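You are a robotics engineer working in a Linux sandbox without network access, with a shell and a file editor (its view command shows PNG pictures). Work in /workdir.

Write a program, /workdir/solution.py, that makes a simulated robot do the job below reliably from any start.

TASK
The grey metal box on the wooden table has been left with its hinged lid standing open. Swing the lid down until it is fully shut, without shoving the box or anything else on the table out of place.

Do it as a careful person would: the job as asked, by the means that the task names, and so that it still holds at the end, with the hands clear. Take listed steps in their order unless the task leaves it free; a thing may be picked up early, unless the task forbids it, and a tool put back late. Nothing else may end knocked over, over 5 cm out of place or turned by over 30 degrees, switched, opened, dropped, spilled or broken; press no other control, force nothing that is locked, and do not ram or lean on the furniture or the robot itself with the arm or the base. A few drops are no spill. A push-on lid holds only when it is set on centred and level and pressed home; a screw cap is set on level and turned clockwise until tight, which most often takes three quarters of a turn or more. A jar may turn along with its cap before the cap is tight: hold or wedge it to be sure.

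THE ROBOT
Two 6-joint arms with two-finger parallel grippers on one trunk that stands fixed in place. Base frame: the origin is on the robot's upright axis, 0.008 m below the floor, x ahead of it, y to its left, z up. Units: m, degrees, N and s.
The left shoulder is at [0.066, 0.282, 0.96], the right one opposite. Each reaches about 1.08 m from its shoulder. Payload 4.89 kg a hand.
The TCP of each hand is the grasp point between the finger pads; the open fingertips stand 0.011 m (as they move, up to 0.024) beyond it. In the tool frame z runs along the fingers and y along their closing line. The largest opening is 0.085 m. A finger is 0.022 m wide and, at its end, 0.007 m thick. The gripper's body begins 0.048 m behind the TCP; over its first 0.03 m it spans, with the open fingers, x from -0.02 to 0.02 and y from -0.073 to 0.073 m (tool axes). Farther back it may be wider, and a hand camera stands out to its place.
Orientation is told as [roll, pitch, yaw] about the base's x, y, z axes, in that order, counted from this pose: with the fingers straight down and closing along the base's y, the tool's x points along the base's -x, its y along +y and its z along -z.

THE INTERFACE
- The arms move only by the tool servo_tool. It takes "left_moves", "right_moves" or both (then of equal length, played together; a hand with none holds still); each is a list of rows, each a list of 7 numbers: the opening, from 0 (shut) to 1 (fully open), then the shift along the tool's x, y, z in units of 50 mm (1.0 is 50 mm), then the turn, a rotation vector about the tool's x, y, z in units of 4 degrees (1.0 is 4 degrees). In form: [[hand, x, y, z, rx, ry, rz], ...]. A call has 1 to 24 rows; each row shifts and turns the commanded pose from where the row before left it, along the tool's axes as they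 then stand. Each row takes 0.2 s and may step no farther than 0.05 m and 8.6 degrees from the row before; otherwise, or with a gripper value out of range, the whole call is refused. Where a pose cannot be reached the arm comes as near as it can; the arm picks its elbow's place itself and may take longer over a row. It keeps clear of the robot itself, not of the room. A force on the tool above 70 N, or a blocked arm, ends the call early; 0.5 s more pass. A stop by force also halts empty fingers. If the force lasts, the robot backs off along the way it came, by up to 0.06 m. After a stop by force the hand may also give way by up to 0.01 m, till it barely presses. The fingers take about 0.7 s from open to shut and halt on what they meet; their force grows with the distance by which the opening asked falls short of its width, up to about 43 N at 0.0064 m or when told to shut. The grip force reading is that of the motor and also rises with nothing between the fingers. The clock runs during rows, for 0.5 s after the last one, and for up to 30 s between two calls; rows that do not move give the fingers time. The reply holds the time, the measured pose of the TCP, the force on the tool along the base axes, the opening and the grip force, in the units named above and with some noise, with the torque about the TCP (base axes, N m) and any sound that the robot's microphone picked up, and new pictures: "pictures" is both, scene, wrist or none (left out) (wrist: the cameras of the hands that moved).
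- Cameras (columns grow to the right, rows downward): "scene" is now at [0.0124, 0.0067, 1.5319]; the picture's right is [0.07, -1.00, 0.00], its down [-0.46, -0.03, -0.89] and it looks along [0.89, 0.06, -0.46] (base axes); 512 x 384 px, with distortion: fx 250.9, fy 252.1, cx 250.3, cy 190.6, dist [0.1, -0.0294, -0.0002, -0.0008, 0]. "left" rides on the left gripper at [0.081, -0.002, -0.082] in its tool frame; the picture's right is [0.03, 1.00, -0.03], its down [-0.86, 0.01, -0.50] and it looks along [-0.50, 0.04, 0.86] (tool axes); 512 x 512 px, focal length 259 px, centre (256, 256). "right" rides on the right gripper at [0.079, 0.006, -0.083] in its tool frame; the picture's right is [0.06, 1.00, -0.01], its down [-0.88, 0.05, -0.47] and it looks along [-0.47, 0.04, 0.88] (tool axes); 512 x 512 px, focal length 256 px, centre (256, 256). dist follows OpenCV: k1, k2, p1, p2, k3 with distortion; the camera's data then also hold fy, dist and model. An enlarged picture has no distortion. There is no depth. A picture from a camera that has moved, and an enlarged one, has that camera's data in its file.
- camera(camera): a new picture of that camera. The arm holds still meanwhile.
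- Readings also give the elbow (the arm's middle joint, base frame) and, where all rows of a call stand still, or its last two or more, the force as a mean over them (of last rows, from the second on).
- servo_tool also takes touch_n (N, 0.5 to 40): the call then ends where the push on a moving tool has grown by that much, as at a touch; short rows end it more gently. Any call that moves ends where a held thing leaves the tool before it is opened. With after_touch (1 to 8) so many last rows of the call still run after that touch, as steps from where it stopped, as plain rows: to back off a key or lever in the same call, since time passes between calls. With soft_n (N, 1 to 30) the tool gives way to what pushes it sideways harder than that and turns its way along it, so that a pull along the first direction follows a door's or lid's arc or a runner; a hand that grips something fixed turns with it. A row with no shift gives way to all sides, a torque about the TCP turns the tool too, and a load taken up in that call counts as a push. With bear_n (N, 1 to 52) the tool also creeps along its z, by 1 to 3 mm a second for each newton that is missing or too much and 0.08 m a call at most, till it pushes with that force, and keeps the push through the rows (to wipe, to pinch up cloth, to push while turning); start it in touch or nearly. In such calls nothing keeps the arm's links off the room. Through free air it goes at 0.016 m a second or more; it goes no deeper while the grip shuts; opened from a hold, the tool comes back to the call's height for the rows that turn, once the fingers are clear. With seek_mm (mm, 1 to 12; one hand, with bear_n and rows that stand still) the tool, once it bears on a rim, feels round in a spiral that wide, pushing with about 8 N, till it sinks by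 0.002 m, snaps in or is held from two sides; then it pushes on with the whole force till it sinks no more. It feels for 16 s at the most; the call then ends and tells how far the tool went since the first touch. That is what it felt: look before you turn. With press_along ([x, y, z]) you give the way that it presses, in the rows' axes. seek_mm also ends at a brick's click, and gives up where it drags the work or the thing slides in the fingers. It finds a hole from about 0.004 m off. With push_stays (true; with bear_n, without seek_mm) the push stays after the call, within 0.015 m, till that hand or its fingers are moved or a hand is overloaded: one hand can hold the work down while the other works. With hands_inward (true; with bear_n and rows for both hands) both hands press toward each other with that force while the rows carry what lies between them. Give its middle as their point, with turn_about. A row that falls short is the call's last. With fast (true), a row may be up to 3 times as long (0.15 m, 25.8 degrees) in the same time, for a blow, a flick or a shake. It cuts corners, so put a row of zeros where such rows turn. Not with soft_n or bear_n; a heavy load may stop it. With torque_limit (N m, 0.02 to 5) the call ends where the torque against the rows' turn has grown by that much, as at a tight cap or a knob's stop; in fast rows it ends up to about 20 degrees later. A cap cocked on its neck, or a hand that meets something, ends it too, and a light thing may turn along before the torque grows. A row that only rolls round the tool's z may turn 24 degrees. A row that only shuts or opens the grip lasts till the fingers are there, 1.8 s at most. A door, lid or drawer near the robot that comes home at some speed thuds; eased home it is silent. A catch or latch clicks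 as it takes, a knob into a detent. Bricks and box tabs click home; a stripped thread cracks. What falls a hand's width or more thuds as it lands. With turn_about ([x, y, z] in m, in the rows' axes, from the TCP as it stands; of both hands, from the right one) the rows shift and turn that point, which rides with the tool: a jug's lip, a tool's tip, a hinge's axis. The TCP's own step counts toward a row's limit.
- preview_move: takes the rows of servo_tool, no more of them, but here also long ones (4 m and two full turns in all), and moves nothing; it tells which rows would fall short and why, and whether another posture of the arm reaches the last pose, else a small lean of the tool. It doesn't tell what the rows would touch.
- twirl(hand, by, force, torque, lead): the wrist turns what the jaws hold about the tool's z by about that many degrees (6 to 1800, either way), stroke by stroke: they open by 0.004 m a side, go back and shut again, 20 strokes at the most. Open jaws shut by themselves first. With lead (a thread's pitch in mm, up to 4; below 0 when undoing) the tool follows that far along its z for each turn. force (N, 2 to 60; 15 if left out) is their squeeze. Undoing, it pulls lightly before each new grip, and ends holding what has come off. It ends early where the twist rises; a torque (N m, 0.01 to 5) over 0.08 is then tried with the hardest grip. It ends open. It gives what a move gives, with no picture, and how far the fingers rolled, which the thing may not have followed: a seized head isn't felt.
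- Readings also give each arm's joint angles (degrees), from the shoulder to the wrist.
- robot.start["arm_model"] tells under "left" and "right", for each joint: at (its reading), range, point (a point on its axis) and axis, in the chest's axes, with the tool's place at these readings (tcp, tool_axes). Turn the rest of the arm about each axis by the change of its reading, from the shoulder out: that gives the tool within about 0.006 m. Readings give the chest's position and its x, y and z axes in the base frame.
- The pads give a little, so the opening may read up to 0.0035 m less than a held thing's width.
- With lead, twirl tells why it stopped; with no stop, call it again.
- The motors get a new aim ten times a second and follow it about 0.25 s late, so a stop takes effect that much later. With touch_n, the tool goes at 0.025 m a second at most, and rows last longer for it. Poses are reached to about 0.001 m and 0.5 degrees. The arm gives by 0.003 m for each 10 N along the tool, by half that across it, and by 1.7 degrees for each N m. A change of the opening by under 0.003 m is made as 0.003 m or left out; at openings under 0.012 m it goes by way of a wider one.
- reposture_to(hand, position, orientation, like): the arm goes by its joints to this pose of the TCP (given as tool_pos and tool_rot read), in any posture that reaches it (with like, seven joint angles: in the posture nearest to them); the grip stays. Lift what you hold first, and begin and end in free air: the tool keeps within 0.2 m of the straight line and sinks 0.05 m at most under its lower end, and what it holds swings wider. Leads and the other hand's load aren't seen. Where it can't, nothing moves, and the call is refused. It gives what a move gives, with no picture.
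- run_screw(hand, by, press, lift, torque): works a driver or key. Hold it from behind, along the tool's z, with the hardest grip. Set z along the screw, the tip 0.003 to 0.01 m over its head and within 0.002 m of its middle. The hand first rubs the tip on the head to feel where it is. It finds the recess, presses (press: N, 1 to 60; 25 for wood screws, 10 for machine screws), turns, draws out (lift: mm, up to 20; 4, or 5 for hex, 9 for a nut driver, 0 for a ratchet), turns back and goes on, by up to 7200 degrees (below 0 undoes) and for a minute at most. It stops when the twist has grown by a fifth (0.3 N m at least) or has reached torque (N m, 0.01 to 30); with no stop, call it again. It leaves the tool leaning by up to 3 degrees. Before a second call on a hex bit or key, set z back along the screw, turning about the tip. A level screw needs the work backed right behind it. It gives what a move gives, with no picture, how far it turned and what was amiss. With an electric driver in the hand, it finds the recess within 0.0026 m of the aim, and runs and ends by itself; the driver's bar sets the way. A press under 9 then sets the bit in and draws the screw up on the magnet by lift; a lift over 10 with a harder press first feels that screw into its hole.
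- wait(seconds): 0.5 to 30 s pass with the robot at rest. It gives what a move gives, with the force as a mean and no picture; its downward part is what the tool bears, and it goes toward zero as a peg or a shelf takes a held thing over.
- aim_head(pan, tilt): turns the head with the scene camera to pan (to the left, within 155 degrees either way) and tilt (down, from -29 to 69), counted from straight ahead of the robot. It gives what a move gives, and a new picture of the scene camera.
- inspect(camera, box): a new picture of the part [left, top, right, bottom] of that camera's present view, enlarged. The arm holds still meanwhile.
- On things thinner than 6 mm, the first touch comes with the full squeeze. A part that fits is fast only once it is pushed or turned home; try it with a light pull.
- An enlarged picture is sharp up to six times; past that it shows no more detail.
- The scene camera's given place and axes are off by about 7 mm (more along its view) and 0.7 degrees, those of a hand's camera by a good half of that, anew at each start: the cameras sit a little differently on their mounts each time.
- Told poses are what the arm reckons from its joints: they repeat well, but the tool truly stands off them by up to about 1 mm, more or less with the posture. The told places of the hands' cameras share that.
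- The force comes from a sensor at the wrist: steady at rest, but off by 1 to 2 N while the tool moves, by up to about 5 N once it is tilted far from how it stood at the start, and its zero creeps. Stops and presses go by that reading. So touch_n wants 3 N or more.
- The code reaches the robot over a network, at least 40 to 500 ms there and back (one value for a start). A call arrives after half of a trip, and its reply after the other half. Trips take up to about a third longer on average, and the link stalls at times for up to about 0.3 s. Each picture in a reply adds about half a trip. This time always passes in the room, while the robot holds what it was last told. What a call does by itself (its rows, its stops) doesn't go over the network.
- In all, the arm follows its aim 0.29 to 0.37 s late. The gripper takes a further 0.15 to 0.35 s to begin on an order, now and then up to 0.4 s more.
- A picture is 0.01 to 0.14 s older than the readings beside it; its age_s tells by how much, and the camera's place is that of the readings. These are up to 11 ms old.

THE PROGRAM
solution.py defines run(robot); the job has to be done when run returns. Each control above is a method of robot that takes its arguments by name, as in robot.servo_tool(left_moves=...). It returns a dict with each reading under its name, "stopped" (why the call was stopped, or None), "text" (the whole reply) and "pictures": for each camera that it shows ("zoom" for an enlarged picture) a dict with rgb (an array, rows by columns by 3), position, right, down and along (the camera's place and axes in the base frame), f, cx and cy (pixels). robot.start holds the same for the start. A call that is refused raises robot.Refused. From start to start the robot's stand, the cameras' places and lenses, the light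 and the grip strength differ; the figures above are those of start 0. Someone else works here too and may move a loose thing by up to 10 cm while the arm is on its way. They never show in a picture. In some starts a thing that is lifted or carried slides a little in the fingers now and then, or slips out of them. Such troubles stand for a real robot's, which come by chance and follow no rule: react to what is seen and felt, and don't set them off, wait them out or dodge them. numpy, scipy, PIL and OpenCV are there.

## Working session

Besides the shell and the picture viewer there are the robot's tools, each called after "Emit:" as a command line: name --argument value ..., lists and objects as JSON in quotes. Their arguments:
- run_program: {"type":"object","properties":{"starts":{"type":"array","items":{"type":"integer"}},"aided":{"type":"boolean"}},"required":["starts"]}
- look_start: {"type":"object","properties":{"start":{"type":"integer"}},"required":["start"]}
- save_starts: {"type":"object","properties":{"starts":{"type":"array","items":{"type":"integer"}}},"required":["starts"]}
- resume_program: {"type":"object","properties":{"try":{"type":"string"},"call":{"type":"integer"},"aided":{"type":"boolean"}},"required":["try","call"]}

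Start 0 reads:
clock: 0.0
left_tool_pos: [0.4707, 0.3043, 1.2098]
left_tool_rot: [0.0, 0.0, 0.0]
left_wrist_force: [0.0, 0.0, 0.0]
left_torque: [0.0, 0.0, 0.0]
left_width: 0.0853
left_finger_force: 0.0
left_joint angles: [-2.6, -10.8, 0.0, 89.9, 79.1, 90.0, -2.6]
left_elbow: [-0.0189, 0.4091, 1.3771]
right_tool_pos: [0.4497, -0.1487, 1.2384]
right_tool_rot: [-0.1, 0.0, 0.0]
right_wrist_force: [0.0, 0.0, 0.0]
right_torque: [0.0, 0.0, 0.0]
right_width: 0.0853
right_finger_force: 0.1
right_joint angles: [18.5, -3.3, 0.0, 79.1, 75.8, 90.0, 18.5]
right_elbow: [0.0351, -0.4209, 1.3838]
chest position: [-0.0001, -0.0001, 0.9598]
chest axes: [[1.0, 0.0, 0.0], [0.0, 1.0, 0.0], [0.0, 0.0, 1.0]]
head pan, tilt: [3.9, 27.4]
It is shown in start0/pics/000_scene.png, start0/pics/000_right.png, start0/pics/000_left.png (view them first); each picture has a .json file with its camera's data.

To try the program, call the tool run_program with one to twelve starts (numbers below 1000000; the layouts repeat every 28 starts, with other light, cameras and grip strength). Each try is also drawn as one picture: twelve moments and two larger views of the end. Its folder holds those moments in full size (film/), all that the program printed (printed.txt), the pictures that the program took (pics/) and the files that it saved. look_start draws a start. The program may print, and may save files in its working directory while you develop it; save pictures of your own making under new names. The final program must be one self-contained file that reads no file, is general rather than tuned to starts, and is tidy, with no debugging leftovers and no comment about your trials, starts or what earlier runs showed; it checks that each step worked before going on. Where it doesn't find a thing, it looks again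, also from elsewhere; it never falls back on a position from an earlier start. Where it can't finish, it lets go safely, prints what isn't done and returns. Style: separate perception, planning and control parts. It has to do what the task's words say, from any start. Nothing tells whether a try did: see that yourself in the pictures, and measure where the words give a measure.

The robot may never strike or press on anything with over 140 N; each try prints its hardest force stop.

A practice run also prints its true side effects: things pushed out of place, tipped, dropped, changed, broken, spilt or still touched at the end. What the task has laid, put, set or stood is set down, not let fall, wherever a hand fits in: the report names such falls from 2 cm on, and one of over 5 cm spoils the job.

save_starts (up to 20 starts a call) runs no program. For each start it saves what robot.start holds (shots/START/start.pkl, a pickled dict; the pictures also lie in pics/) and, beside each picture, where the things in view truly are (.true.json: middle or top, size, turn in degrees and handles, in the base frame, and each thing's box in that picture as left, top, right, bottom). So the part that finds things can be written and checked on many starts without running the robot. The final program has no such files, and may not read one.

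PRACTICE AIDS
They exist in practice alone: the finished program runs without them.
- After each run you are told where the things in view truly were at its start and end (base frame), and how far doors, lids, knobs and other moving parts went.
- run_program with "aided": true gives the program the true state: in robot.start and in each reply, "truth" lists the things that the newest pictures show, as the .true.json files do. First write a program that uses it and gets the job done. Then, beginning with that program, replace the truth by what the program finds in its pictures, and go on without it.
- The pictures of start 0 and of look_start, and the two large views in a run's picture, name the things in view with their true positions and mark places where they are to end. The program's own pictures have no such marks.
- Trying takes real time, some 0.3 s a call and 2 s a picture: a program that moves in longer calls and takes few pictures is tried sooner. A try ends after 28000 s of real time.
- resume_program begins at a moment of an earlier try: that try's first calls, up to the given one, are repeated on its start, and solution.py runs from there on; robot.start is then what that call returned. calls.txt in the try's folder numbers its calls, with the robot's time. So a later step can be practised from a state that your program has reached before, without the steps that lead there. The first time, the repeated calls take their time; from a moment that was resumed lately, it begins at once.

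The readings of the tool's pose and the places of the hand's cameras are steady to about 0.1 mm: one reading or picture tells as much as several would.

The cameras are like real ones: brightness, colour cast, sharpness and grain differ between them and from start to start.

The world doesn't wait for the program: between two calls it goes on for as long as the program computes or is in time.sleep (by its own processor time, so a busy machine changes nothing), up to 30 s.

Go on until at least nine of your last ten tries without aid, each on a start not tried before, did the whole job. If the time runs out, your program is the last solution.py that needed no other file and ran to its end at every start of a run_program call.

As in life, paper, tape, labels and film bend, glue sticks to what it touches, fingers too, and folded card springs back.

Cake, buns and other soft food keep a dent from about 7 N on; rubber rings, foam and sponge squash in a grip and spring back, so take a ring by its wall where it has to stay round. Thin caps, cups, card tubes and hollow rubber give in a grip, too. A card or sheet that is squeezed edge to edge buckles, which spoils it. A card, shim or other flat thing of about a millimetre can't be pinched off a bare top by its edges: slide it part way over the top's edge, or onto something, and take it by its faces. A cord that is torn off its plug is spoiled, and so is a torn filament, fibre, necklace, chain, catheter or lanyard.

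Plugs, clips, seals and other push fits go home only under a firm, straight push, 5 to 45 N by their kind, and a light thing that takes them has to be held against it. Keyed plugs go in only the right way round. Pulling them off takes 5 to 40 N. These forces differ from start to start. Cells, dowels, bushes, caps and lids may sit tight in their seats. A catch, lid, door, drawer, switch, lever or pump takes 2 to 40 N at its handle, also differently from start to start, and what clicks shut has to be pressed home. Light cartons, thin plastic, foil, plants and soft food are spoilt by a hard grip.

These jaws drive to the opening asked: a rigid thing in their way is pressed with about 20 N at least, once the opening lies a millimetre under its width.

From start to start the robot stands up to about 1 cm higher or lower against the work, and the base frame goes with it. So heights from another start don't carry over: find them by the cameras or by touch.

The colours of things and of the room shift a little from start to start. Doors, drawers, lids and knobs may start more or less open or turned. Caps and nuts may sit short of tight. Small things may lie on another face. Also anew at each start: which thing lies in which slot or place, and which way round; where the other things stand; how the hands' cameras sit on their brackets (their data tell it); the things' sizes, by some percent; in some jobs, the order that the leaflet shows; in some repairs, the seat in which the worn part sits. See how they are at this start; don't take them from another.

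```bash
cd /workdir; ls -laR . | head -50; for f in start0/pics/*.json; do echo $f; cat $f; echo; done
```

```text
.:
total 16
drwxr-xr-x  4 agent agent 4096 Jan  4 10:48 .
drwxr-xr-x 22 root  root  4096 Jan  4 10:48 ..
drwxr-xr-x  2 agent agent 4096 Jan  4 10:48 pics
drwxr-xr-x  3 agent agent 4096 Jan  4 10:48 start0

./pics:
total 8
drwxr-xr-x 2 agent agent 4096 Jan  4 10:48 .
drwxr-xr-x 4 agent agent 4096 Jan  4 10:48 ..

./start0:
total 12
drwxr-xr-x 3 agent agent 4096 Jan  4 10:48 .
drwxr-xr-x 4 agent agent 4096 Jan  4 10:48 ..
drwxr-xr-x 2 agent agent 4096 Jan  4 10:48 pics

./start0/pics:
total 940
drwxr-xr-x 2 agent agent   4096 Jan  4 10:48 .
drwxr-xr-x 3 agent agent   4096 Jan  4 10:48 ..
-rw-r--r-- 1 agent agent    197 Jan  1  1970 000_left.json
-rw-r--r-- 1 agent agent 359844 Jan  1  1970 000_left.png
-rw-r--r-- 1 agent agent    198 Jan  1  1970 000_right.json
-rw-r--r-- 1 agent agent 318195 Jan  1  1970 000_right.png
-rw-r--r-- 1 agent agent    274 Jan  1  1970 000_scene.json
-rw-r--r-- 1 agent agent 259435 Jan  1  1970 000_scene.png
start0/pics/000_left.json
{"position": [0.3892, 0.3017, 1.2924], "right": [-0.0269, 0.9991, 0.0327], "down": [0.8627, 0.0067, 0.5057], "along": [0.505, 0.0418, -0.8621], "f": 258.9, "cx": 256.0, "cy": 256.0, "age_s": 0.103}
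start0/pics/000_right.json
{"position": [0.3708, -0.1411, 1.3222], "right": [-0.058, 0.9983, 0.0066], "down": [0.8783, 0.0479, 0.4756], "along": [0.4744, 0.0334, -0.8796], "f": 256.0, "cx": 256.0, "cy": 256.0, "age_s": 0.117}
start0/pics/000_scene.json
{"position": [0.0124, 0.0067, 1.5319], "right": [0.0678, -0.9977, 0.0], "down": [-0.4599, -0.0312, -0.8874], "along": [0.8854, 0.0601, -0.461], "f": 250.9, "cx": 250.3, "cy": 190.6, "fy": 252.1, "dist": [0.1, -0.0294, -0.0002, -0.0008, 0], "model": "radial", "age_s": 0.091}
```

View /workdir/start0/pics/000_scene.png

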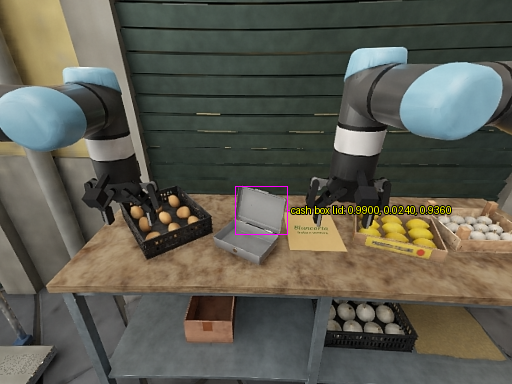

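View /workdir/start0/pics/000_right.png

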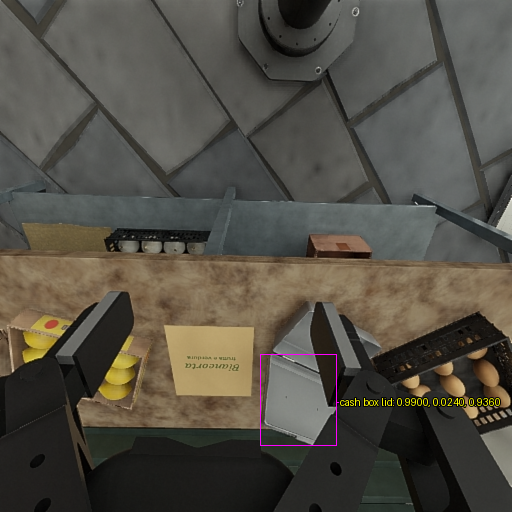

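View /workdir/start0/pics/000_left.png

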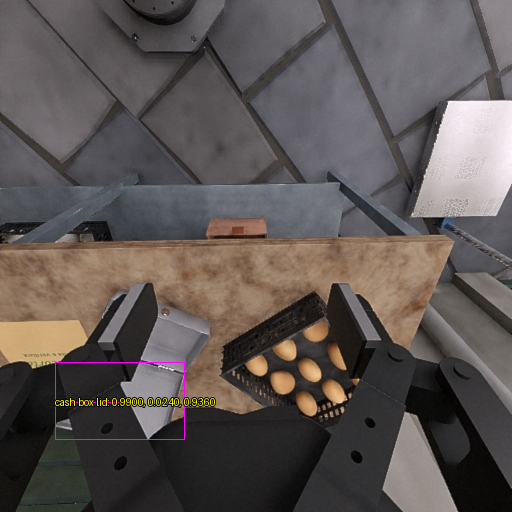

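Emit:
save_starts --starts '[0,1,2,3,4,5,6,7,8,9,10,11,12,13,14,15,16,17,18,19]'

```text
shots/0: start.pkl, pics/000_scene.true.json, pics/000_right.true.json, pics/000_left.true.json
shots/1: start.pkl, pics/000_scene.true.json, pics/000_right.true.json, pics/000_left.true.json
shots/2: start.pkl, pics/000_scene.true.json, pics/000_right.true.json, pics/000_left.true.json
shots/3: start.pkl, pics/000_scene.true.json, pics/000_right.true.json, pics/000_left.true.json
shots/4: start.pkl, pics/000_scene.true.json, pics/000_right.true.json, pics/000_left.true.json
shots/5: start.pkl, pics/000_scene.true.json, pics/000_right.true.json, pics/000_left.true.json
shots/6: start.pkl, pics/000_scene.true.json, pics/000_right.true.json, pics/000_left.true.json
shots/7: start.pkl, pics/000_scene.true.json, pics/000_right.true.json, pics/000_left.true.json
shots/8: start.pkl, pics/000_scene.true.json, pics/000_right.true.json, pics/000_left.true.json
shots/9: start.pkl, pics/000_scene.true.json, pics/000_right.true.json, pics/000_left.true.json
shots/10: start.pkl, pics/000_scene.true.json, pics/000_right.true.json, pics/000_left.true.json
shots/11: start.pkl, pics/000_scene.true.json, pics/000_right.true.json, pics/000_left.true.json
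shots/12: start.pkl, pics/000_scene.true.json, pics/000_right.true.json, pics/000_left.true.json
shots/13: start.pkl, pics/000_scene.true.json, pics/000_right.true.json, pics/000_left.true.json
shots/14: start.pkl, pics/000_scene.true.json, pics/000_right.true.json, pics/000_left.true.json
shots/15: start.pkl, pics/000_scene.true.json, pics/000_right.true.json, pics/000_left.true.json
shots/16: start.pkl, pics/000_scene.true.json, pics/000_right.true.json, pics/000_left.true.json
shots/17: start.pkl, pics/000_scene.true.json, pics/000_right.true.json, pics/000_left.true.json
shots/18: start.pkl, pics/000_scene.true.json, pics/000_right.true.json, pics/000_left.true.json
shots/19: start.pkl, pics/000_scene.true.json, pics/000_right.true.json, pics/000_left.true.json
```

Emit:
save_starts --starts '[20,21,22,23,24,25,26,27,28,29,30,31,32,33,34,35,36,37,38,39]'

```text
shots/20: start.pkl, pics/000_scene.true.json, pics/000_right.true.json, pics/000_left.true.json
shots/21: start.pkl, pics/000_scene.true.json, pics/000_right.true.json, pics/000_left.true.json
shots/22: start.pkl, pics/000_scene.true.json, pics/000_right.true.json, pics/000_left.true.json
shots/23: start.pkl, pics/000_scene.true.json, pics/000_right.true.json, pics/000_left.true.json
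shots/24: start.pkl, pics/000_scene.true.json, pics/000_right.true.json, pics/000_left.true.json
shots/25: start.pkl, pics/000_scene.true.json, pics/000_right.true.json, pics/000_left.true.json
shots/26: start.pkl, pics/000_scene.true.json, pics/000_right.true.json, pics/000_left.true.json
shots/27: start.pkl, pics/000_scene.true.json, pics/000_right.true.json, pics/000_left.true.json
shots/28: start.pkl, pics/000_scene.true.json, pics/000_right.true.json, pics/000_left.true.json
shots/29: start.pkl, pics/000_scene.true.json, pics/000_right.true.json, pics/000_left.true.json
shots/30: start.pkl, pics/000_scene.true.json, pics/000_right.true.json, pics/000_left.true.json
shots/31: start.pkl, pics/000_scene.true.json, pics/000_right.true.json, pics/000_left.true.json
shots/32: start.pkl, pics/000_scene.true.json, pics/000_right.true.json, pics/000_left.true.json
shots/33: start.pkl, pics/000_scene.true.json, pics/000_right.true.json, pics/000_left.true.json
shots/34: start.pkl, pics/000_scene.true.json, pics/000_right.true.json, pics/000_left.true.json
shots/35: start.pkl, pics/000_scene.true.json, pics/000_right.true.json, pics/000_left.true.json
shots/36: start.pkl, pics/000_scene.true.json, pics/000_right.true.json, pics/000_left.true.json
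shots/37: start.pkl, pics/000_scene.true.json, pics/000_right.true.json, pics/000_left.true.json
shots/38: start.pkl, pics/000_scene.true.json, pics/000_right.true.json, pics/000_left.true.json
shots/39: start.pkl, pics/000_scene.true.json, pics/000_right.true.json, pics/000_left.true.json
```

```bash
cd /workdir; ls -R shots/0; cat shots/0/pics/*.true.json; echo; python -c "
import pickle
d=pickle.load(open('shots/0/start.pkl','rb'))
for k,v in d.items():
    if k=='pictures':
        for c,p in v.items(): print(c,{a:(b.shape if a=='rgb' else b) for a,b in p.items()})
    else: print(k,':',v)
"; for i in $(seq 0 39); do echo -n "$i "; cat shots/$i/pics/000_scene.true.json | tr -d '\n '; echo; done; nproc; free -g; python -V; pip list 2>/dev/null
```

```text
shots/0:
pics
start.pkl

shots/0/pics:
000_left.json
000_left.png
000_left.true.json
000_right.json
000_right.png
000_right.true.json
000_scene.json
000_scene.png
000_scene.true.json
{"time_s": 0.0, "things": [{"name": "cash box lid", "centre": [0.99, 0.024, 0.936], "handles": [[0.995, 0.021, 1.018]], "moves": "turns", "axis": [0.48, 0.88, 0.0], "pivot": [0.953, 0.044, 0.86], "now": 105.0, "shut_open": [0.0, 105.0], "box": [55, 362, 184, 439]}]}{"time_s": 0.0, "things": [{"name": "cash box lid", "centre": [0.99, 0.024, 0.936], "handles": [[0.995, 0.021, 1.018]], "moves": "turns", "axis": [0.48, 0.88, 0.0], "pivot": [0.953, 0.044, 0.86], "now": 105.0, "shut_open": [0.0, 105.0], "box": [260, 354, 336, 445]}]}{"time_s": 0.0, "things": [{"name": "cash box lid", "centre": [0.99, 0.024, 0.936], "handles": [[0.995, 0.021, 1.018]], "moves": "turns", "axis": [0.48, 0.88, 0.0], "pivot": [0.953, 0.044, 0.86], "now": 105.0, "shut_open": [0.0, 105.0], "box": [235, 186, 287, 234]}]}
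stopped : None
text : clock: 0.0
left_tool_pos: [0.4707, 0.3043, 1.2098]
left_tool_rot: [0.0, 0.0, 0.0]
left_wrist_force: [0.0, 0.0, 0.0]
left_torque: [0.0, 0.0, 0.0]
left_width: 0.0853
left_finger_force: 0.0
left_joint angles: [-2.6, -10.8, 0.0, 89.9, 79.1, 90.0, -2.6]
left_elbow: [-0.0189, 0.4091, 1.3771]
right_tool_pos: [0.4497, -0.1487, 1.2384]
right_tool_rot: [-0.1, 0.0, 0.0]
right_wrist_force: [0.0, 0.0, 0.0]
right_torque: [0.0, 0.0, 0.0]
right_width: 0.0853
right_finger_force: 0.1
right_joint angles: [18.5, -3.3, 0.0, 79.1, 75.8, 90.0, 18.5]
right_elbow: [0.0351, -0.4209, 1.3838]
chest position: [-0.0001, -0.0001, 0.9598]
chest axes: [[1.0, 0.0, 0.0], [0.0, 1.0, 0.0], [0.0, 0.0, 1.0]]
head pan, tilt: [3.9, 27.4]
clock : 0.0
left_tool_pos : [0.4707, 0.3043, 1.2098]
left_tool_rot : [0.0, 0.0, 0.0]
left_wrist_force : [0.0, 0.0, 0.0]
left_torque : [0.0, 0.0, 0.0]
left_width : 0.0853
left_finger_force : 0.0
left_joint angles : [-2.6, -10.8, 0.0, 89.9, 79.1, 90.0, -2.6]
left_elbow : [-0.0189, 0.4091, 1.3771]
right_tool_pos : [0.4497, -0.1487, 1.2384]
right_tool_rot : [-0.1, 0.0, 0.0]
right_wrist_force : [0.0, 0.0, 0.0]
right_torque : [0.0, 0.0, 0.0]
right_width : 0.0853
right_finger_force : 0.1
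right_joint angles : [18.5, -3.3, 0.0, 79.1, 75.8, 90.0, 18.5]
right_elbow : [0.0351, -0.4209, 1.3838]
chest position : [-0.0001, -0.0001, 0.9598]
chest axes : [[1.0, 0.0, 0.0], [0.0, 1.0, 0.0], [0.0, 0.0, 1.0]]
head pan, tilt : [3.9, 27.4]
scene {'position': array([0.0124, 0.0067, 1.5319]), 'right': array([ 0.0678, -0.9977,  0.    ]), 'down': array([-0.4599, -0.0312, -0.8874]), 'along': array([ 0.8854,  0.0601, -0.461 ]), 'f': 250.9, 'cx': 250.3, 'cy': 190.6, 'fy': 252.1, 'dist': array([ 0.1   , -0.0294, -0.0002, -0.0008,  0.    ]), 'model': 'radial', 'age_s': 0.091, 'rgb': (384, 512, 3)}
right {'position': array([ 0.3708, -0.1411,  1.3222]), 'right': array([-0.058 ,  0.9983,  0.0066]), 'down': array([0.8783, 0.0479, 0.4756]), 'along': array([ 0.4744,  0.0334, -0.8796]), 'f': 256.0, 'cx': 256.0, 'cy': 256.0, 'age_s': 0.117, 'rgb': (512, 512, 3)}
left {'position': array([0.3892, 0.3017, 1.2924]), 'right': array([-0.0269,  0.9991,  0.0327]), 'down': array([0.8627, 0.0067, 0.5057]), 'along': array([ 0.505 ,  0.0418, -0.8621]), 'f': 258.9, 'cx': 256.0, 'cy': 256.0, 'age_s': 0.103, 'rgb': (512, 512, 3)}
arm_model : {'left': {'at': [-2.56, -10.83, 0.0, 89.9, 79.08, 90.01, -2.56], 'range': [[-170.0, 170.0], [-95.0, 112.0], [0.0, 0.0], [2.0, 164.0], [-66.0, 273.0], [-170.0, 170.0], [-175.0, 175.0]], 'point': [[0.06, 0.42, 0.0], [0.0662, 0.2821, 0.0], [0.0662, 0.2821, 0.0], [-0.0195, 0.4094, 0.4174], [0.365, 0.4266, 0.4918], [0.3707, 0.2998, 0.4918], [0.4706, 0.3042, 0.3918]], 'axis': [[0.0, 0.0, -1.0], [-0.0447, 0.999, 0.0], [0.0, 0.0, 0.0], [-0.0447, 0.999, 0.0], [0.0447, -0.999, 0.0], [0.999, 0.0447, 0.0002], [-0.0002, -0.0003, 1.0]], 'slides': [False, False, False, False, False, False, False], 'tcp': [0.4706, 0.3043, 0.2497], 'tool_axes': [[-1.0, 0.0, -0.0002], [0.0, 1.0, 0.0003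], [0.0002, 0.0003, -1.0]]}, 'right': {'at': [18.46, -3.29, 0.0, 79.09, 75.78, 90.05, 18.46], 'range': [[-170.0, 170.0], [-95.0, 112.0], [0.0, 0.0], [2.0, 164.0], [-66.0, 273.0], [-170.0, 170.0], [-175.0, 175.0]], 'point': [[0.06, -0.42, 0.0], [0.0163, -0.2891, 0.0], [0.0163, -0.2891, 0.0], [0.0346, -0.4211, 0.4243], [0.3951, -0.3008, 0.5205], [0.3549, -0.1803, 0.5205], [0.4497, -0.1487, 0.4204]], 'axis': [[0.0, 0.0, 1.0], [-0.3167, 0.9485, 0.0], [0.0, 0.0, 0.0], [-0.3167, 0.9485, 0.0], [0.3167, -0.9485, 0.0], [-0.9485, -0.3167, 0.0004], [-0.0001, -0.0009, -1.0]], 'slides': [False, False, False, False, False, False, False], 'tcp': [0.4497, -0.1488, 0.2784], 'tool_axes': [[-1.0, 0.0, 0.0001], [0.0, 1.0, -0.0009], [-0.0001, -0.0009, -1.0]]}}
0 {"time_s":0.0,"things":[{"name":"cashboxlid","centre":[0.99,0.024,0.936],"handles":[[0.995,0.021,1.018]],"moves":"turns","axis":[0.48,0.88,0.0],"pivot":[0.953,0.044,0.86],"now":105.0,"shut_open":[0.0,105.0],"box":[235,186,287,234]}]}
1 {"time_s":0.0,"things":[{"name":"cashboxlid","centre":[0.975,0.178,0.935],"handles":[[0.979,0.183,1.021]],"moves":"turns","axis":[-0.71,0.71,0.0],"pivot":[0.944,0.147,0.855],"now":105.0,"shut_open":[0.0,105.0],"box":[236,124,289,176]}]}
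2 {"time_s":0.0,"things":[{"name":"cashboxlid","centre":[0.983,0.073,0.923],"handles":[[0.989,0.075,1.006]],"moves":"turns","axis":[-0.29,0.96,0.0],"pivot":[0.942,0.061,0.845],"now":105.0,"shut_open":[0.0,105.0],"box":[185,173,246,221]}]}
3 {"time_s":0.0,"things":[{"name":"cashboxlid","centre":[0.952,0.062,0.934],"handles":[[0.958,0.065,1.015]],"moves":"turns","axis":[-0.55,0.84,0.0],"pivot":[0.918,0.039,0.859],"now":105.0,"shut_open":[0.0,105.0],"box":[270,158,314,196]}]}
4 {"time_s":0.0,"things":[{"name":"cashboxlid","centre":[0.904,-0.16,0.933],"handles":[[0.907,-0.166,1.025]],"moves":"turns","axis":[0.91,0.41,0.0],"pivot":[0.885,-0.117,0.848],"now":105.0,"shut_open":[0.0,105.0],"box":[234,191,282,258]}]}
5 {"time_s":0.0,"things":[{"name":"cashboxlid","centre":[0.916,-0.149,0.942],"handles":[[0.919,-0.155,1.032]],"moves":"turns","axis":[0.88,0.48,0.0],"pivot":[0.893,-0.108,0.859],"now":105.0,"shut_open":[0.0,105.0],"box":[309,191,356,249]}]}
6 {"time_s":0.0,"things":[{"name":"cashboxlid","centre":[0.952,0.0,0.93],"handles":[[0.959,0.002,1.019]],"moves":"turns","axis":[-0.19,0.98,0.0],"pivot":[0.907,-0.008,0.847],"now":105.0,"shut_open":[0.0,105.0],"box":[159,122,230,176]}]}
7 {"time_s":0.0,"things":[{"name":"cashboxlid","centre":[0.943,0.107,0.935],"handles":[[0.947,0.112,1.018]],"moves":"turns","axis":[-0.82,0.58,0.0],"pivot":[0.918,0.072,0.858],"now":105.0,"shut_open":[0.0,105.0],"box":[262,164,298,209]}]}
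8 {"time_s":0.0,"things":[{"name":"cashboxlid","centre":[0.956,0.098,0.929],"handles":[[0.959,0.103,1.013]],"moves":"turns","axis":[-0.83,0.56,0.0],"pivot":[0.932,0.062,0.851],"now":105.0,"shut_open":[0.0,105.0],"box":[162,184,210,242]}]}
9 {"time_s":0.0,"things":[{"name":"cashboxlid","centre":[0.987,0.171,0.921],"handles":[[0.993,0.172,1.004]],"moves":"turns","axis":[-0.21,0.98,0.0],"pivot":[0.946,0.162,0.845],"now":105.0,"shut_open":[0.0,105.0],"box":[159,203,211,241]}]}
10 {"time_s":0.0,"things":[{"name":"cashboxlid","centre":[0.969,-0.068,0.928],"handles":[[0.976,-0.067,1.015]],"moves":"turns","axis":[-0.08,1.0,0.0],"pivot":[0.925,-0.071,0.848],"now":105.0,"shut_open":[0.0,105.0],"box":[224,120,286,164]}]}
11 {"time_s":0.0,"things":[{"name":"cashboxlid","centre":[0.991,0.144,0.945],"handles":[[0.997,0.147,1.037]],"moves":"turns","axis":[-0.49,0.87,0.0],"pivot":[0.95,0.121,0.861],"now":105.0,"shut_open":[0.0,105.0],"box":[206,191,256,233]}]}
12 {"time_s":0.0,"things":[{"name":"cashboxlid","centre":[0.99,0.044,0.931],"handles":[[0.996,0.046,1.017]],"moves":"turns","axis":[-0.24,0.97,0.0],"pivot":[0.947,0.033,0.851],"now":105.0,"shut_open":[0.0,105.0],"box":[259,146,312,184]}]}
13 {"time_s":0.0,"things":[{"name":"cashboxlid","centre":[1.0,0.177,0.94],"handles":[[1.007,0.179,1.028]],"moves":"turns","axis":[-0.31,0.95,0.0],"pivot":[0.957,0.163,0.858],"now":105.0,"shut_open":[0.0,105.0],"box":[250,214,298,247]}]}
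14 {"time_s":0.0,"things":[{"name":"cashboxlid","centre":[1.016,-0.027,0.935],"handles":[[1.023,-0.028,1.026]],"moves":"turns","axis":[0.21,0.98,0.0],"pivot":[0.97,-0.017,0.85],"now":105.0,"shut_open":[0.0,105.0],"box":[262,154,314,194]}]}
15 {"time_s":0.0,"things":[{"name":"cashboxlid","centre":[0.986,0.054,0.925],"handles":[[0.993,0.055,1.006]],"moves":"turns","axis":[-0.16,0.99,0.0],"pivot":[0.945,0.048,0.85],"now":105.0,"shut_open":[0.0,105.0],"box":[296,182,359,223]}]}
16 {"time_s":0.0,"things":[{"name":"cashboxlid","centre":[0.982,-0.011,0.943],"handles":[[0.988,-0.008,1.031]],"moves":"turns","axis":[-0.35,0.94,0.0],"pivot":[0.94,-0.026,0.862],"now":105.0,"shut_open":[0.0,105.0],"box":[247,200,299,243]}]}
17 {"time_s":0.0,"things":[{"name":"cashboxlid","centre":[0.95,0.119,0.925],"handles":[[0.956,0.121,1.006]],"moves":"turns","axis":[-0.34,0.94,0.0],"pivot":[0.911,0.105,0.85],"now":105.0,"shut_open":[0.0,105.0],"box":[235,130,283,166]}]}
18 {"time_s":0.0,"things":[{"name":"cashboxlid","centre":[1.025,-0.138,0.945],"handles":[[1.032,-0.139,1.032]],"moves":"turns","axis":[0.12,0.99,0.0],"pivot":[0.981,-0.133,0.865],"now":105.0,"shut_open":[0.0,105.0],"box":[250,157,299,190]}]}
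19 {"time_s":0.0,"things":[{"name":"cashboxlid","centre":[0.995,0.043,0.937],"handles":[[1.001,0.043,1.019]],"moves":"turns","axis":[0.08,1.0,0.0],"pivot":[0.954,0.047,0.862],"now":105.0,"shut_open":[0.0,105.0],"box":[278,159,329,198]}]}
20 {"time_s":0.0,"things":[{"name":"cashboxlid","centre":[0.983,0.027,0.93],"handles":[[0.988,0.031,1.016]],"moves":"turns","axis":[-0.62,0.79,0.0],"pivot":[0.949,0.0,0.851],"now":105.0,"shut_open":[0.0,105.0],"box":[281,193,321,231]}]}
21 {"time_s":0.0,"things":[{"name":"cashboxlid","centre":[1.026,-0.095,0.951],"handles":[[1.032,-0.099,1.042]],"moves":"turns","axis":[0.49,0.87,0.0],"pivot":[0.985,-0.073,0.867],"now":105.0,"shut_open":[0.0,105.0],"box":[227,142,278,185]}]}
22 {"time_s":0.0,"things":[{"name":"cashboxlid","centre":[0.975,0.024,0.941],"handles":[[0.981,0.027,1.034]],"moves":"turns","axis":[-0.4,0.92,0.0],"pivot":[0.931,0.005,0.855],"now":105.0,"shut_open":[0.0,105.0],"box":[162,201,226,257]}]}
23 {"time_s":0.0,"things":[{"name":"cashboxlid","centre":[0.955,0.009,0.924],"handles":[[0.96,0.007,1.005]],"moves":"turns","axis":[0.4,0.92,0.0],"pivot":[0.917,0.025,0.85],"now":105.0,"shut_open":[0.0,105.0],"box":[176,186,229,226]},{"name":"potato","centre":[0.764,0.42,0.828],"size":[0.064,0.049,0.085],"yaw":153.0,"tilt":92,"foot_top_z":[0.795,0.862],"box":[78,260,104,272]},{"name":"potato","centre":[0.846,0.374,0.837],"size":[0.063,0.053,0.087],"yaw":-25.0,"tilt":92,"foot_top_z":[0.799,0.876],"box":[101,242,123,257]},{"name":"potato","centre":[0.831,0.529,0.836],"size":[0.059,0.048,0.085],"yaw":86.0,"tilt":104,"foot_top_z":[0.795,0.878],"box":[51,251,75,268]},{"name":"potato","centre":[0.927,0.327,0.836],"size":[0.063,0.05,0.081],"yaw":-22.0,"tilt":96,"foot_top_z":[0.792,0.879],"box":[120,228,140,241]}]}
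24 {"time_s":0.0,"things":[{"name":"cashboxlid","centre":[1.009,0.035,0.927],"handles":[[1.014,0.038,1.01]],"moves":"turns","axis":[-0.45,0.89,0.0],"pivot":[0.971,0.015,0.85],"now":105.0,"shut_open":[0.0,105.0],"box":[170,150,225,197]}]}
25 {"time_s":0.0,"things":[{"name":"cashboxlid","centre":[1.025,-0.034,0.948],"handles":[[1.032,-0.033,1.039]],"moves":"turns","axis":[-0.22,0.98,0.0],"pivot":[0.98,-0.045,0.863],"now":105.0,"shut_open":[0.0,105.0],"box":[230,176,283,216]}]}
26 {"time_s":0.0,"things":[{"name":"cashboxlid","centre":[0.957,-0.106,0.944],"handles":[[0.962,-0.111,1.034]],"moves":"turns","axis":[0.72,0.7,0.0],"pivot":[0.925,-0.073,0.861],"now":105.0,"shut_open":[0.0,105.0],"box":[200,158,250,208]}]}
27 {"time_s":0.0,"things":[{"name":"cashboxlid","centre":[0.91,-0.061,0.919],"handles":[[0.913,-0.066,1.0]],"moves":"turns","axis":[0.86,0.52,0.0],"pivot":[0.888,-0.025,0.845],"now":105.0,"shut_open":[0.0,105.0],"box":[283,148,316,192]}]}
28 {"time_s":0.0,"things":[{"name":"cashboxlid","centre":[0.99,0.024,0.936],"handles":[[0.995,0.021,1.018]],"moves":"turns","axis":[0.48,0.88,0.0],"pivot":[0.953,0.044,0.86],"now":105.0,"shut_open":[0.0,105.0],"box":[239,154,289,199]}]}
29 {"time_s":0.0,"things":[{"name":"cashboxlid","centre":[0.975,0.178,0.935],"handles":[[0.979,0.183,1.021]],"moves":"turns","axis":[-0.71,0.71,0.0],"pivot":[0.944,0.147,0.855],"now":105.0,"shut_open":[0.0,105.0],"box":[295,128,347,173]}]}
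30 {"time_s":0.0,"things":[{"name":"cashboxlid","centre":[0.983,0.073,0.923],"handles":[[0.989,0.075,1.006]],"moves":"turns","axis":[-0.29,0.96,0.0],"pivot":[0.942,0.061,0.845],"now":105.0,"shut_open":[0.0,105.0],"box":[251,102,309,146]}]}
31 {"time_s":0.0,"things":[{"name":"cashboxlid","centre":[0.952,0.062,0.934],"handles":[[0.958,0.065,1.015]],"moves":"turns","axis":[-0.54,0.84,0.0],"pivot":[0.918,0.039,0.859],"now":105.0,"shut_open":[0.0,105.0],"box":[193,214,239,259]}]}
32 {"time_s":0.0,"things":[{"name":"cashboxlid","centre":[0.904,-0.16,0.933],"handles":[[0.907,-0.166,1.025]],"moves":"turns","axis":[0.91,0.41,0.0],"pivot":[0.885,-0.117,0.848],"now":105.0,"shut_open":[0.0,105.0],"box":[239,187,276,240]}]}
33 {"time_s":0.0,"things":[{"name":"cashboxlid","centre":[0.916,-0.149,0.942],"handles":[[0.919,-0.155,1.032]],"moves":"turns","axis":[0.88,0.48,0.0],"pivot":[0.893,-0.108,0.859],"now":105.0,"shut_open":[0.0,105.0],"box":[277,117,328,182]}]}
34 {"time_s":0.0,"things":[{"name":"cashboxlid","centre":[0.952,0.0,0.93],"handles":[[0.959,0.002,1.019]],"moves":"turns","axis":[-0.19,0.98,0.0],"pivot":[0.907,-0.008,0.847],"now":105.0,"shut_open":[0.0,105.0],"box":[226,190,276,227]}]}
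35 {"time_s":0.0,"things":[{"name":"cashboxlid","centre":[0.943,0.107,0.935],"handles":[[0.947,0.112,1.018]],"moves":"turns","axis":[-0.82,0.58,0.0],"pivot":[0.918,0.072,0.858],"now":105.0,"shut_open":[0.0,105.0],"box":[170,151,215,203]}]}
36 {"time_s":0.0,"things":[{"name":"cashboxlid","centre":[0.956,0.098,0.929],"handles":[[0.959,0.103,1.013]],"moves":"turns","axis":[-0.83,0.56,0.0],"pivot":[0.932,0.062,0.851],"now":105.0,"shut_open":[0.0,105.0],"box":[299,178,338,223]}]}
37 {"time_s":0.0,"things":[{"name":"cashboxlid","centre":[0.987,0.171,0.921],"handles":[[0.993,0.172,1.004]],"moves":"turns","axis":[-0.21,0.98,0.0],"pivot":[0.946,0.162,0.845],"now":105.0,"shut_open":[0.0,105.0],"box":[208,155,258,191]}]}
38 {"time_s":0.0,"things":[{"name":"cashboxlid","centre":[0.969,-0.068,0.928],"handles":[[0.976,-0.067,1.015]],"moves":"turns","axis":[-0.08,1.0,0.0],"pivot":[0.925,-0.071,0.848],"now":105.0,"shut_open":[0.0,105.0],"box":[283,192,338,228]}]}
39 {"time_s":0.0,"things":[{"name":"cashboxlid","centre":[0.991,0.144,0.945],"handles":[[0.997,0.147,1.037]],"moves":"turns","axis":[-0.49,0.87,0.0],"pivot":[0.95,0.121,0.861],"now":105.0,"shut_open":[0.0,105.0],"box":[254,166,301,204]}]}
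2
               total        used        free      shared  buff/cache   available
Mem:               3           0           3           0           0           3
Swap:              0           0           0
Python 3.13.15
```

```bash
cd /workdir; mkdir -p dev; cat > dev/mont.py <<'E'
import cv2,json,numpy as np,pickle
for name,rng in (('a',range(0,12)),('b',range(12,24))):
    ims=[cv2.imread(f'shots/{i}/pics/000_scene.png') for i in rng]
    rows=[np.hstack(ims[r*3:r*3+3]) for r in range(4)]
    cv2.imwrite(f'dev/m_{name}.png',np.vstack(rows))
cr=[]
for i in range(28):
    im=cv2.imread(f'shots/{i}/pics/000_scene.png')
    b=json.load(open(f'shots/{i}/pics/000_scene.true.json'))['things'][0]['box']
    cx,cy=(b[0]+b[2])//2,(b[1]+b[3])//2+12
    c=cv2.resize(im[cy-55:cy+55,cx-55:cx+55],None,fx=2,fy=2,interpolation=cv2.INTER_CUBIC)
    cv2.putText(c,str(i),(3,15),0,.6,(0,255,255),2)
    cr.append(c)
cv2.imwrite('dev/m_c.png',np.vstack([np.hstack(cr[r*7:r*7+7]) for r in range(4)]))
E
python dev/mont.py; python -c "import cv2,scipy,numpy;print(cv2.__version__,scipy.__version__,numpy.__version__)"
```

```text
4.12.0 1.16.1 2.3.5
```

View /workdir/dev/m_a.png

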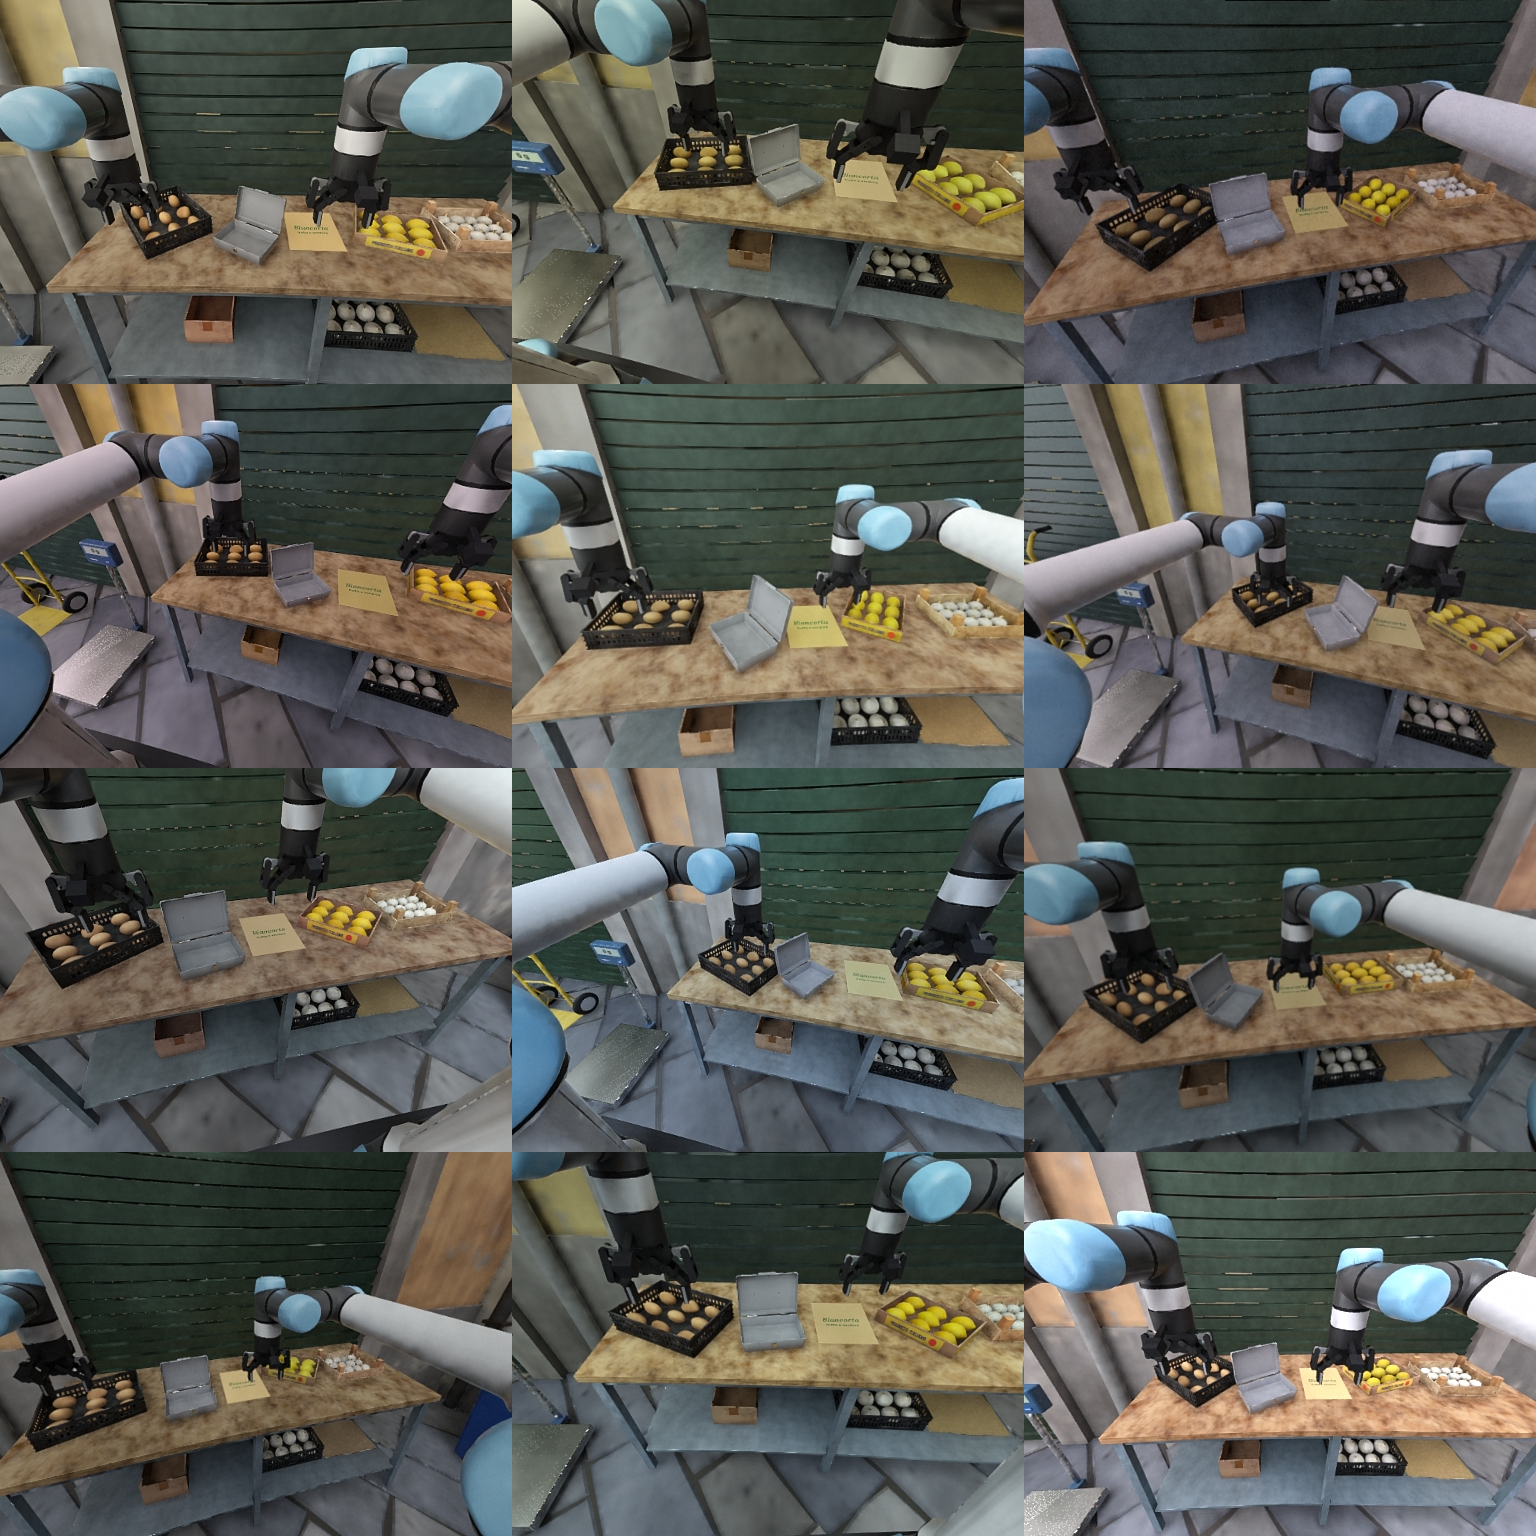

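View /workdir/dev/m_c.png

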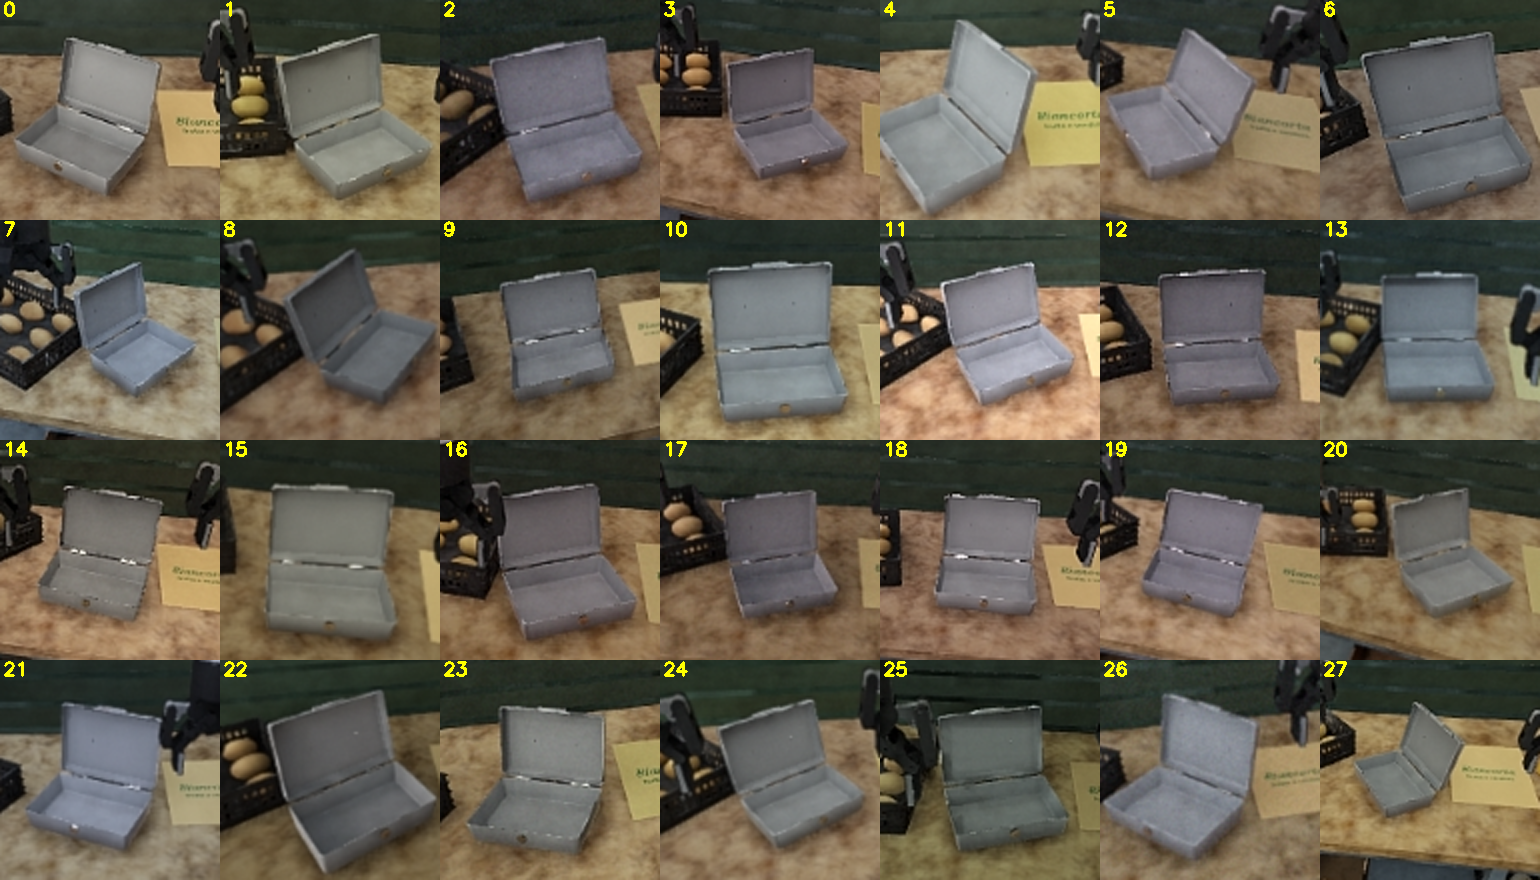

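```bash
cd /workdir; cat > dev/base.py <<'E'
import numpy as np, cv2, pickle
from scipy.spatial.transform import Rotation as Rot
R0=np.diag([-1.,1,-1])
def unit(v): v=np.asarray(v,float); return v/np.linalg.norm(v)
def pose(r,h): return np.array(r[h+'_tool_pos'],float), Rot.from_euler('xyz',r[h+'_tool_rot'],degrees=True).as_matrix()@R0
def rows_to(p,R,p1,R1,g,step=.045,turn=8.):
    rv=Rot.from_matrix(R.T@R1).as_rotvec()
    n=int(max(1,np.ceil(np.linalg.norm(p1-p)/step),np.ceil(np.degrees(np.linalg.norm(rv))/turn)))
    out=[];Rc=R
    for i in range(n):
        out.append([g,*(Rc.T@(p1-p)/n/.05),*(np.degrees(rv)/n/4)])
        Rc=Rc@Rot.from_rotvec(rv/n).as_matrix()
    return [[float(x) for x in r] for r in out]
def proj(c,P):
    d=np.atleast_2d(P)-c['position']; z=d@c['along']; x=d@c['right']/z; y=d@c['down']/z
    if c.get('dist') is not None:
        k1,k2,p1,p2,k3=c['dist']; r2=x*x+y*y; k=1+k1*r2+k2*r2*r2+k3*r2**3
        x,y=x*k+2*p1*x*y+p2*(r2+2*x*x),y*k+p1*(r2+2*y*y)+2*p2*x*y
    return np.c_[c['cx']+c['f']*x,c['cy']+c.get('fy',c['f'])*y]
def frame(z,xh):
    z=unit(z); x=unit(xh-z*np.dot(xh,z)); return np.c_[x,np.cross(z,x),z]
E
cat dev/base.py - > solution.py <<'E'
def run(robot):
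    s=robot.start; t=s['truth']; print(t)
    t=[x for x in t if 'lid' in x['name']][0]
    c=np.array(t['pivot'])+[-.03,0,.04]
    u=proj(s['pictures']['scene'],c)[0]
    r=robot.inspect(camera='scene',box=[int(u[0]-55),int(u[1]-55),int(u[0]+55),int(u[1]+55)])
    print(r['text']); print({k:(v.shape if k=='rgb' else v) for k,v in r['pictures']['zoom'].items()})
    for h,sg in (('left',1),('right',-1)):
        p,R=pose(r if h+'_tool_pos' in r else s,h)
        p1=np.array([c[0]-.22,c[1]+sg*.25,1.18])
        d=unit(c-p1); az=np.arctan2(d[1],d[0])
        R1=Rot.from_euler('xyz',[0,-75,np.degrees(az)],degrees=True).as_matrix()@R0
        rows=rows_to(p,R,p1,R1,1.)
        print(robot.preview_move(**{h+'_moves':rows}))
        r=robot.servo_tool(**{h+'_moves':rows},pictures='wrist')
        print(r['text'])
        cam=r['pictures'][h]
        u=proj(cam,c)[0]
        z=robot.inspect(camera=h,box=[int(u[0]-120),int(u[1]-120),int(u[0]+120),int(u[1]+120)])
        print({k:(v.shape if k=='rgb' else v) for k,v in z['pictures']['zoom'].items()})
E
```

```text
(no output)
```

Emit:
run_program --starts '[4]' --aided true

```text
start 4: the program crashed; ended at 3 s after 4 calls; force stops 0; side effects: none; picture: runs/003_start4/film.png
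truly, at the start (base frame, m): cash box lid middle [0.904, -0.16, 0.933], turned to 105.0 degrees (shut 0.0, open 105.0)
truly, at the end (base frame, m): cash box lid middle [0.904, -0.16, 0.933], turned to 105.0 degrees (shut 0.0, open 105.0)
truly, parts that move: cash box lid turns from 0 (shut) to 105 (open) degrees: 105 at the start, 105 to 105 on the way, 105 at the end
[{'name': 'cash box lid', 'centre': [0.904, -0.16, 0.933], 'handles': [[0.907, -0.166, 1.025]], 'moves': 'turns', 'axis': [0.91, 0.41, 0.0], 'pivot': [0.885, -0.117, 0.848], 'now': 105.0, 'shut_open': [0.0, 105.0]}]
3.54 times; it has an f, cx and cy of its own
{'position': array([ 0.0147, -0.0161,  1.5333]), 'right': array([-0.1583, -0.9874,  0.    ]), 'down': array([-0.4313,  0.0691, -0.8996]), 'along': array([ 0.8882, -0.1424, -0.4368]), 'f': 908.9, 'cx': 284.8, 'cy': 12.0, 'age_s': 0.036, 'rgb': (384, 512, 3)}
{'stopped': None, 'text': 'every row is in reach', 'every row is in reach': '', 'truth': [{'name': 'cash box lid', 'centre': [0.904, -0.16, 0.933], 'handles': [[0.907, -0.166, 1.025]], 'moves': 'turns', 'axis': [0.91, 0.41, 0.0], 'pivot': [0.885, -0.117, 0.848], 'now': 105.0, 'shut_open': [0.0, 105.0]}], 'pictures': {}}
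clock: 3.2
left_tool_pos: [0.6349, 0.1324, 1.1797]
left_tool_rot: [0.9, -74.8, -49.4]
left_wrist_force: [1.6, 0.0, 0.7]
left_torque: [0.13, 0.14, -0.27]
left_width: 0.0853
left_finger_force: 0.0
left_joint angles: [-2.9, 7.6, 0.0, 118.3, 192.3, 41.0, -18.4]
left_elbow: [0.1169, 0.416, 1.3811]
right_tool_pos: [0.5548, -0.2923, 1.1579]
right_tool_rot: [0.0, 0.0, 0.0]
right_wrist_force: [-0.4, -0.3, -0.2]
right_torque: [0.03, -0.05, -0.01]
right_width: 0.0853
right_finger_force: 0.0
right_joint angles: [-0.7, 0.2, 0.0, 87.7, 87.9, 90.0, -0.8]
right_elbow: [0.062, -0.413, 1.385]
left joints allow a turn about the tool's z of: [150.0, -190.0]
chest position: [0.0, 0.0001, 0.9601]
chest axes: [[1.0, -0.0001, 0.0], [0.0001, 1.0, 0.0], [0.0, 0.0, 1.0]]
head pan, tilt: [-9.1, 25.9]
Traceback (most recent call last):
  File "solution.py", line 40, in run
    z=robot.inspect(camera=h,box=[int(u[0]-120),int(u[1]-120),int(u[0]+120),int(u[1]+120)])
Refused: -96 is not a number from 0 to 512
```

```bash
cd /workdir; ls -R runs/003_start4; cat runs/003_start4/calls.txt
```

```text
runs/003_start4:
calls.txt
film
film.png
pics
printed.txt
solution.py

runs/003_start4/film:
00_0s.png
01_0s.png
02_0s.png
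03_0s.png
04_0s.png
05_0s.png
06_3s.png
07_3s.png
08_3s.png
09_3s.png
10_3s.png
11_3s.png

runs/003_start4/pics:
000_left.json
000_left.png
000_right.json
000_right.png
000_scene.json
000_scene.png
001_zoom.json
001_zoom.png
003_left.json
003_left.png
1 0.1 s inspect
2 0.2 s preview_move
3 3.2 s servo_tool
```

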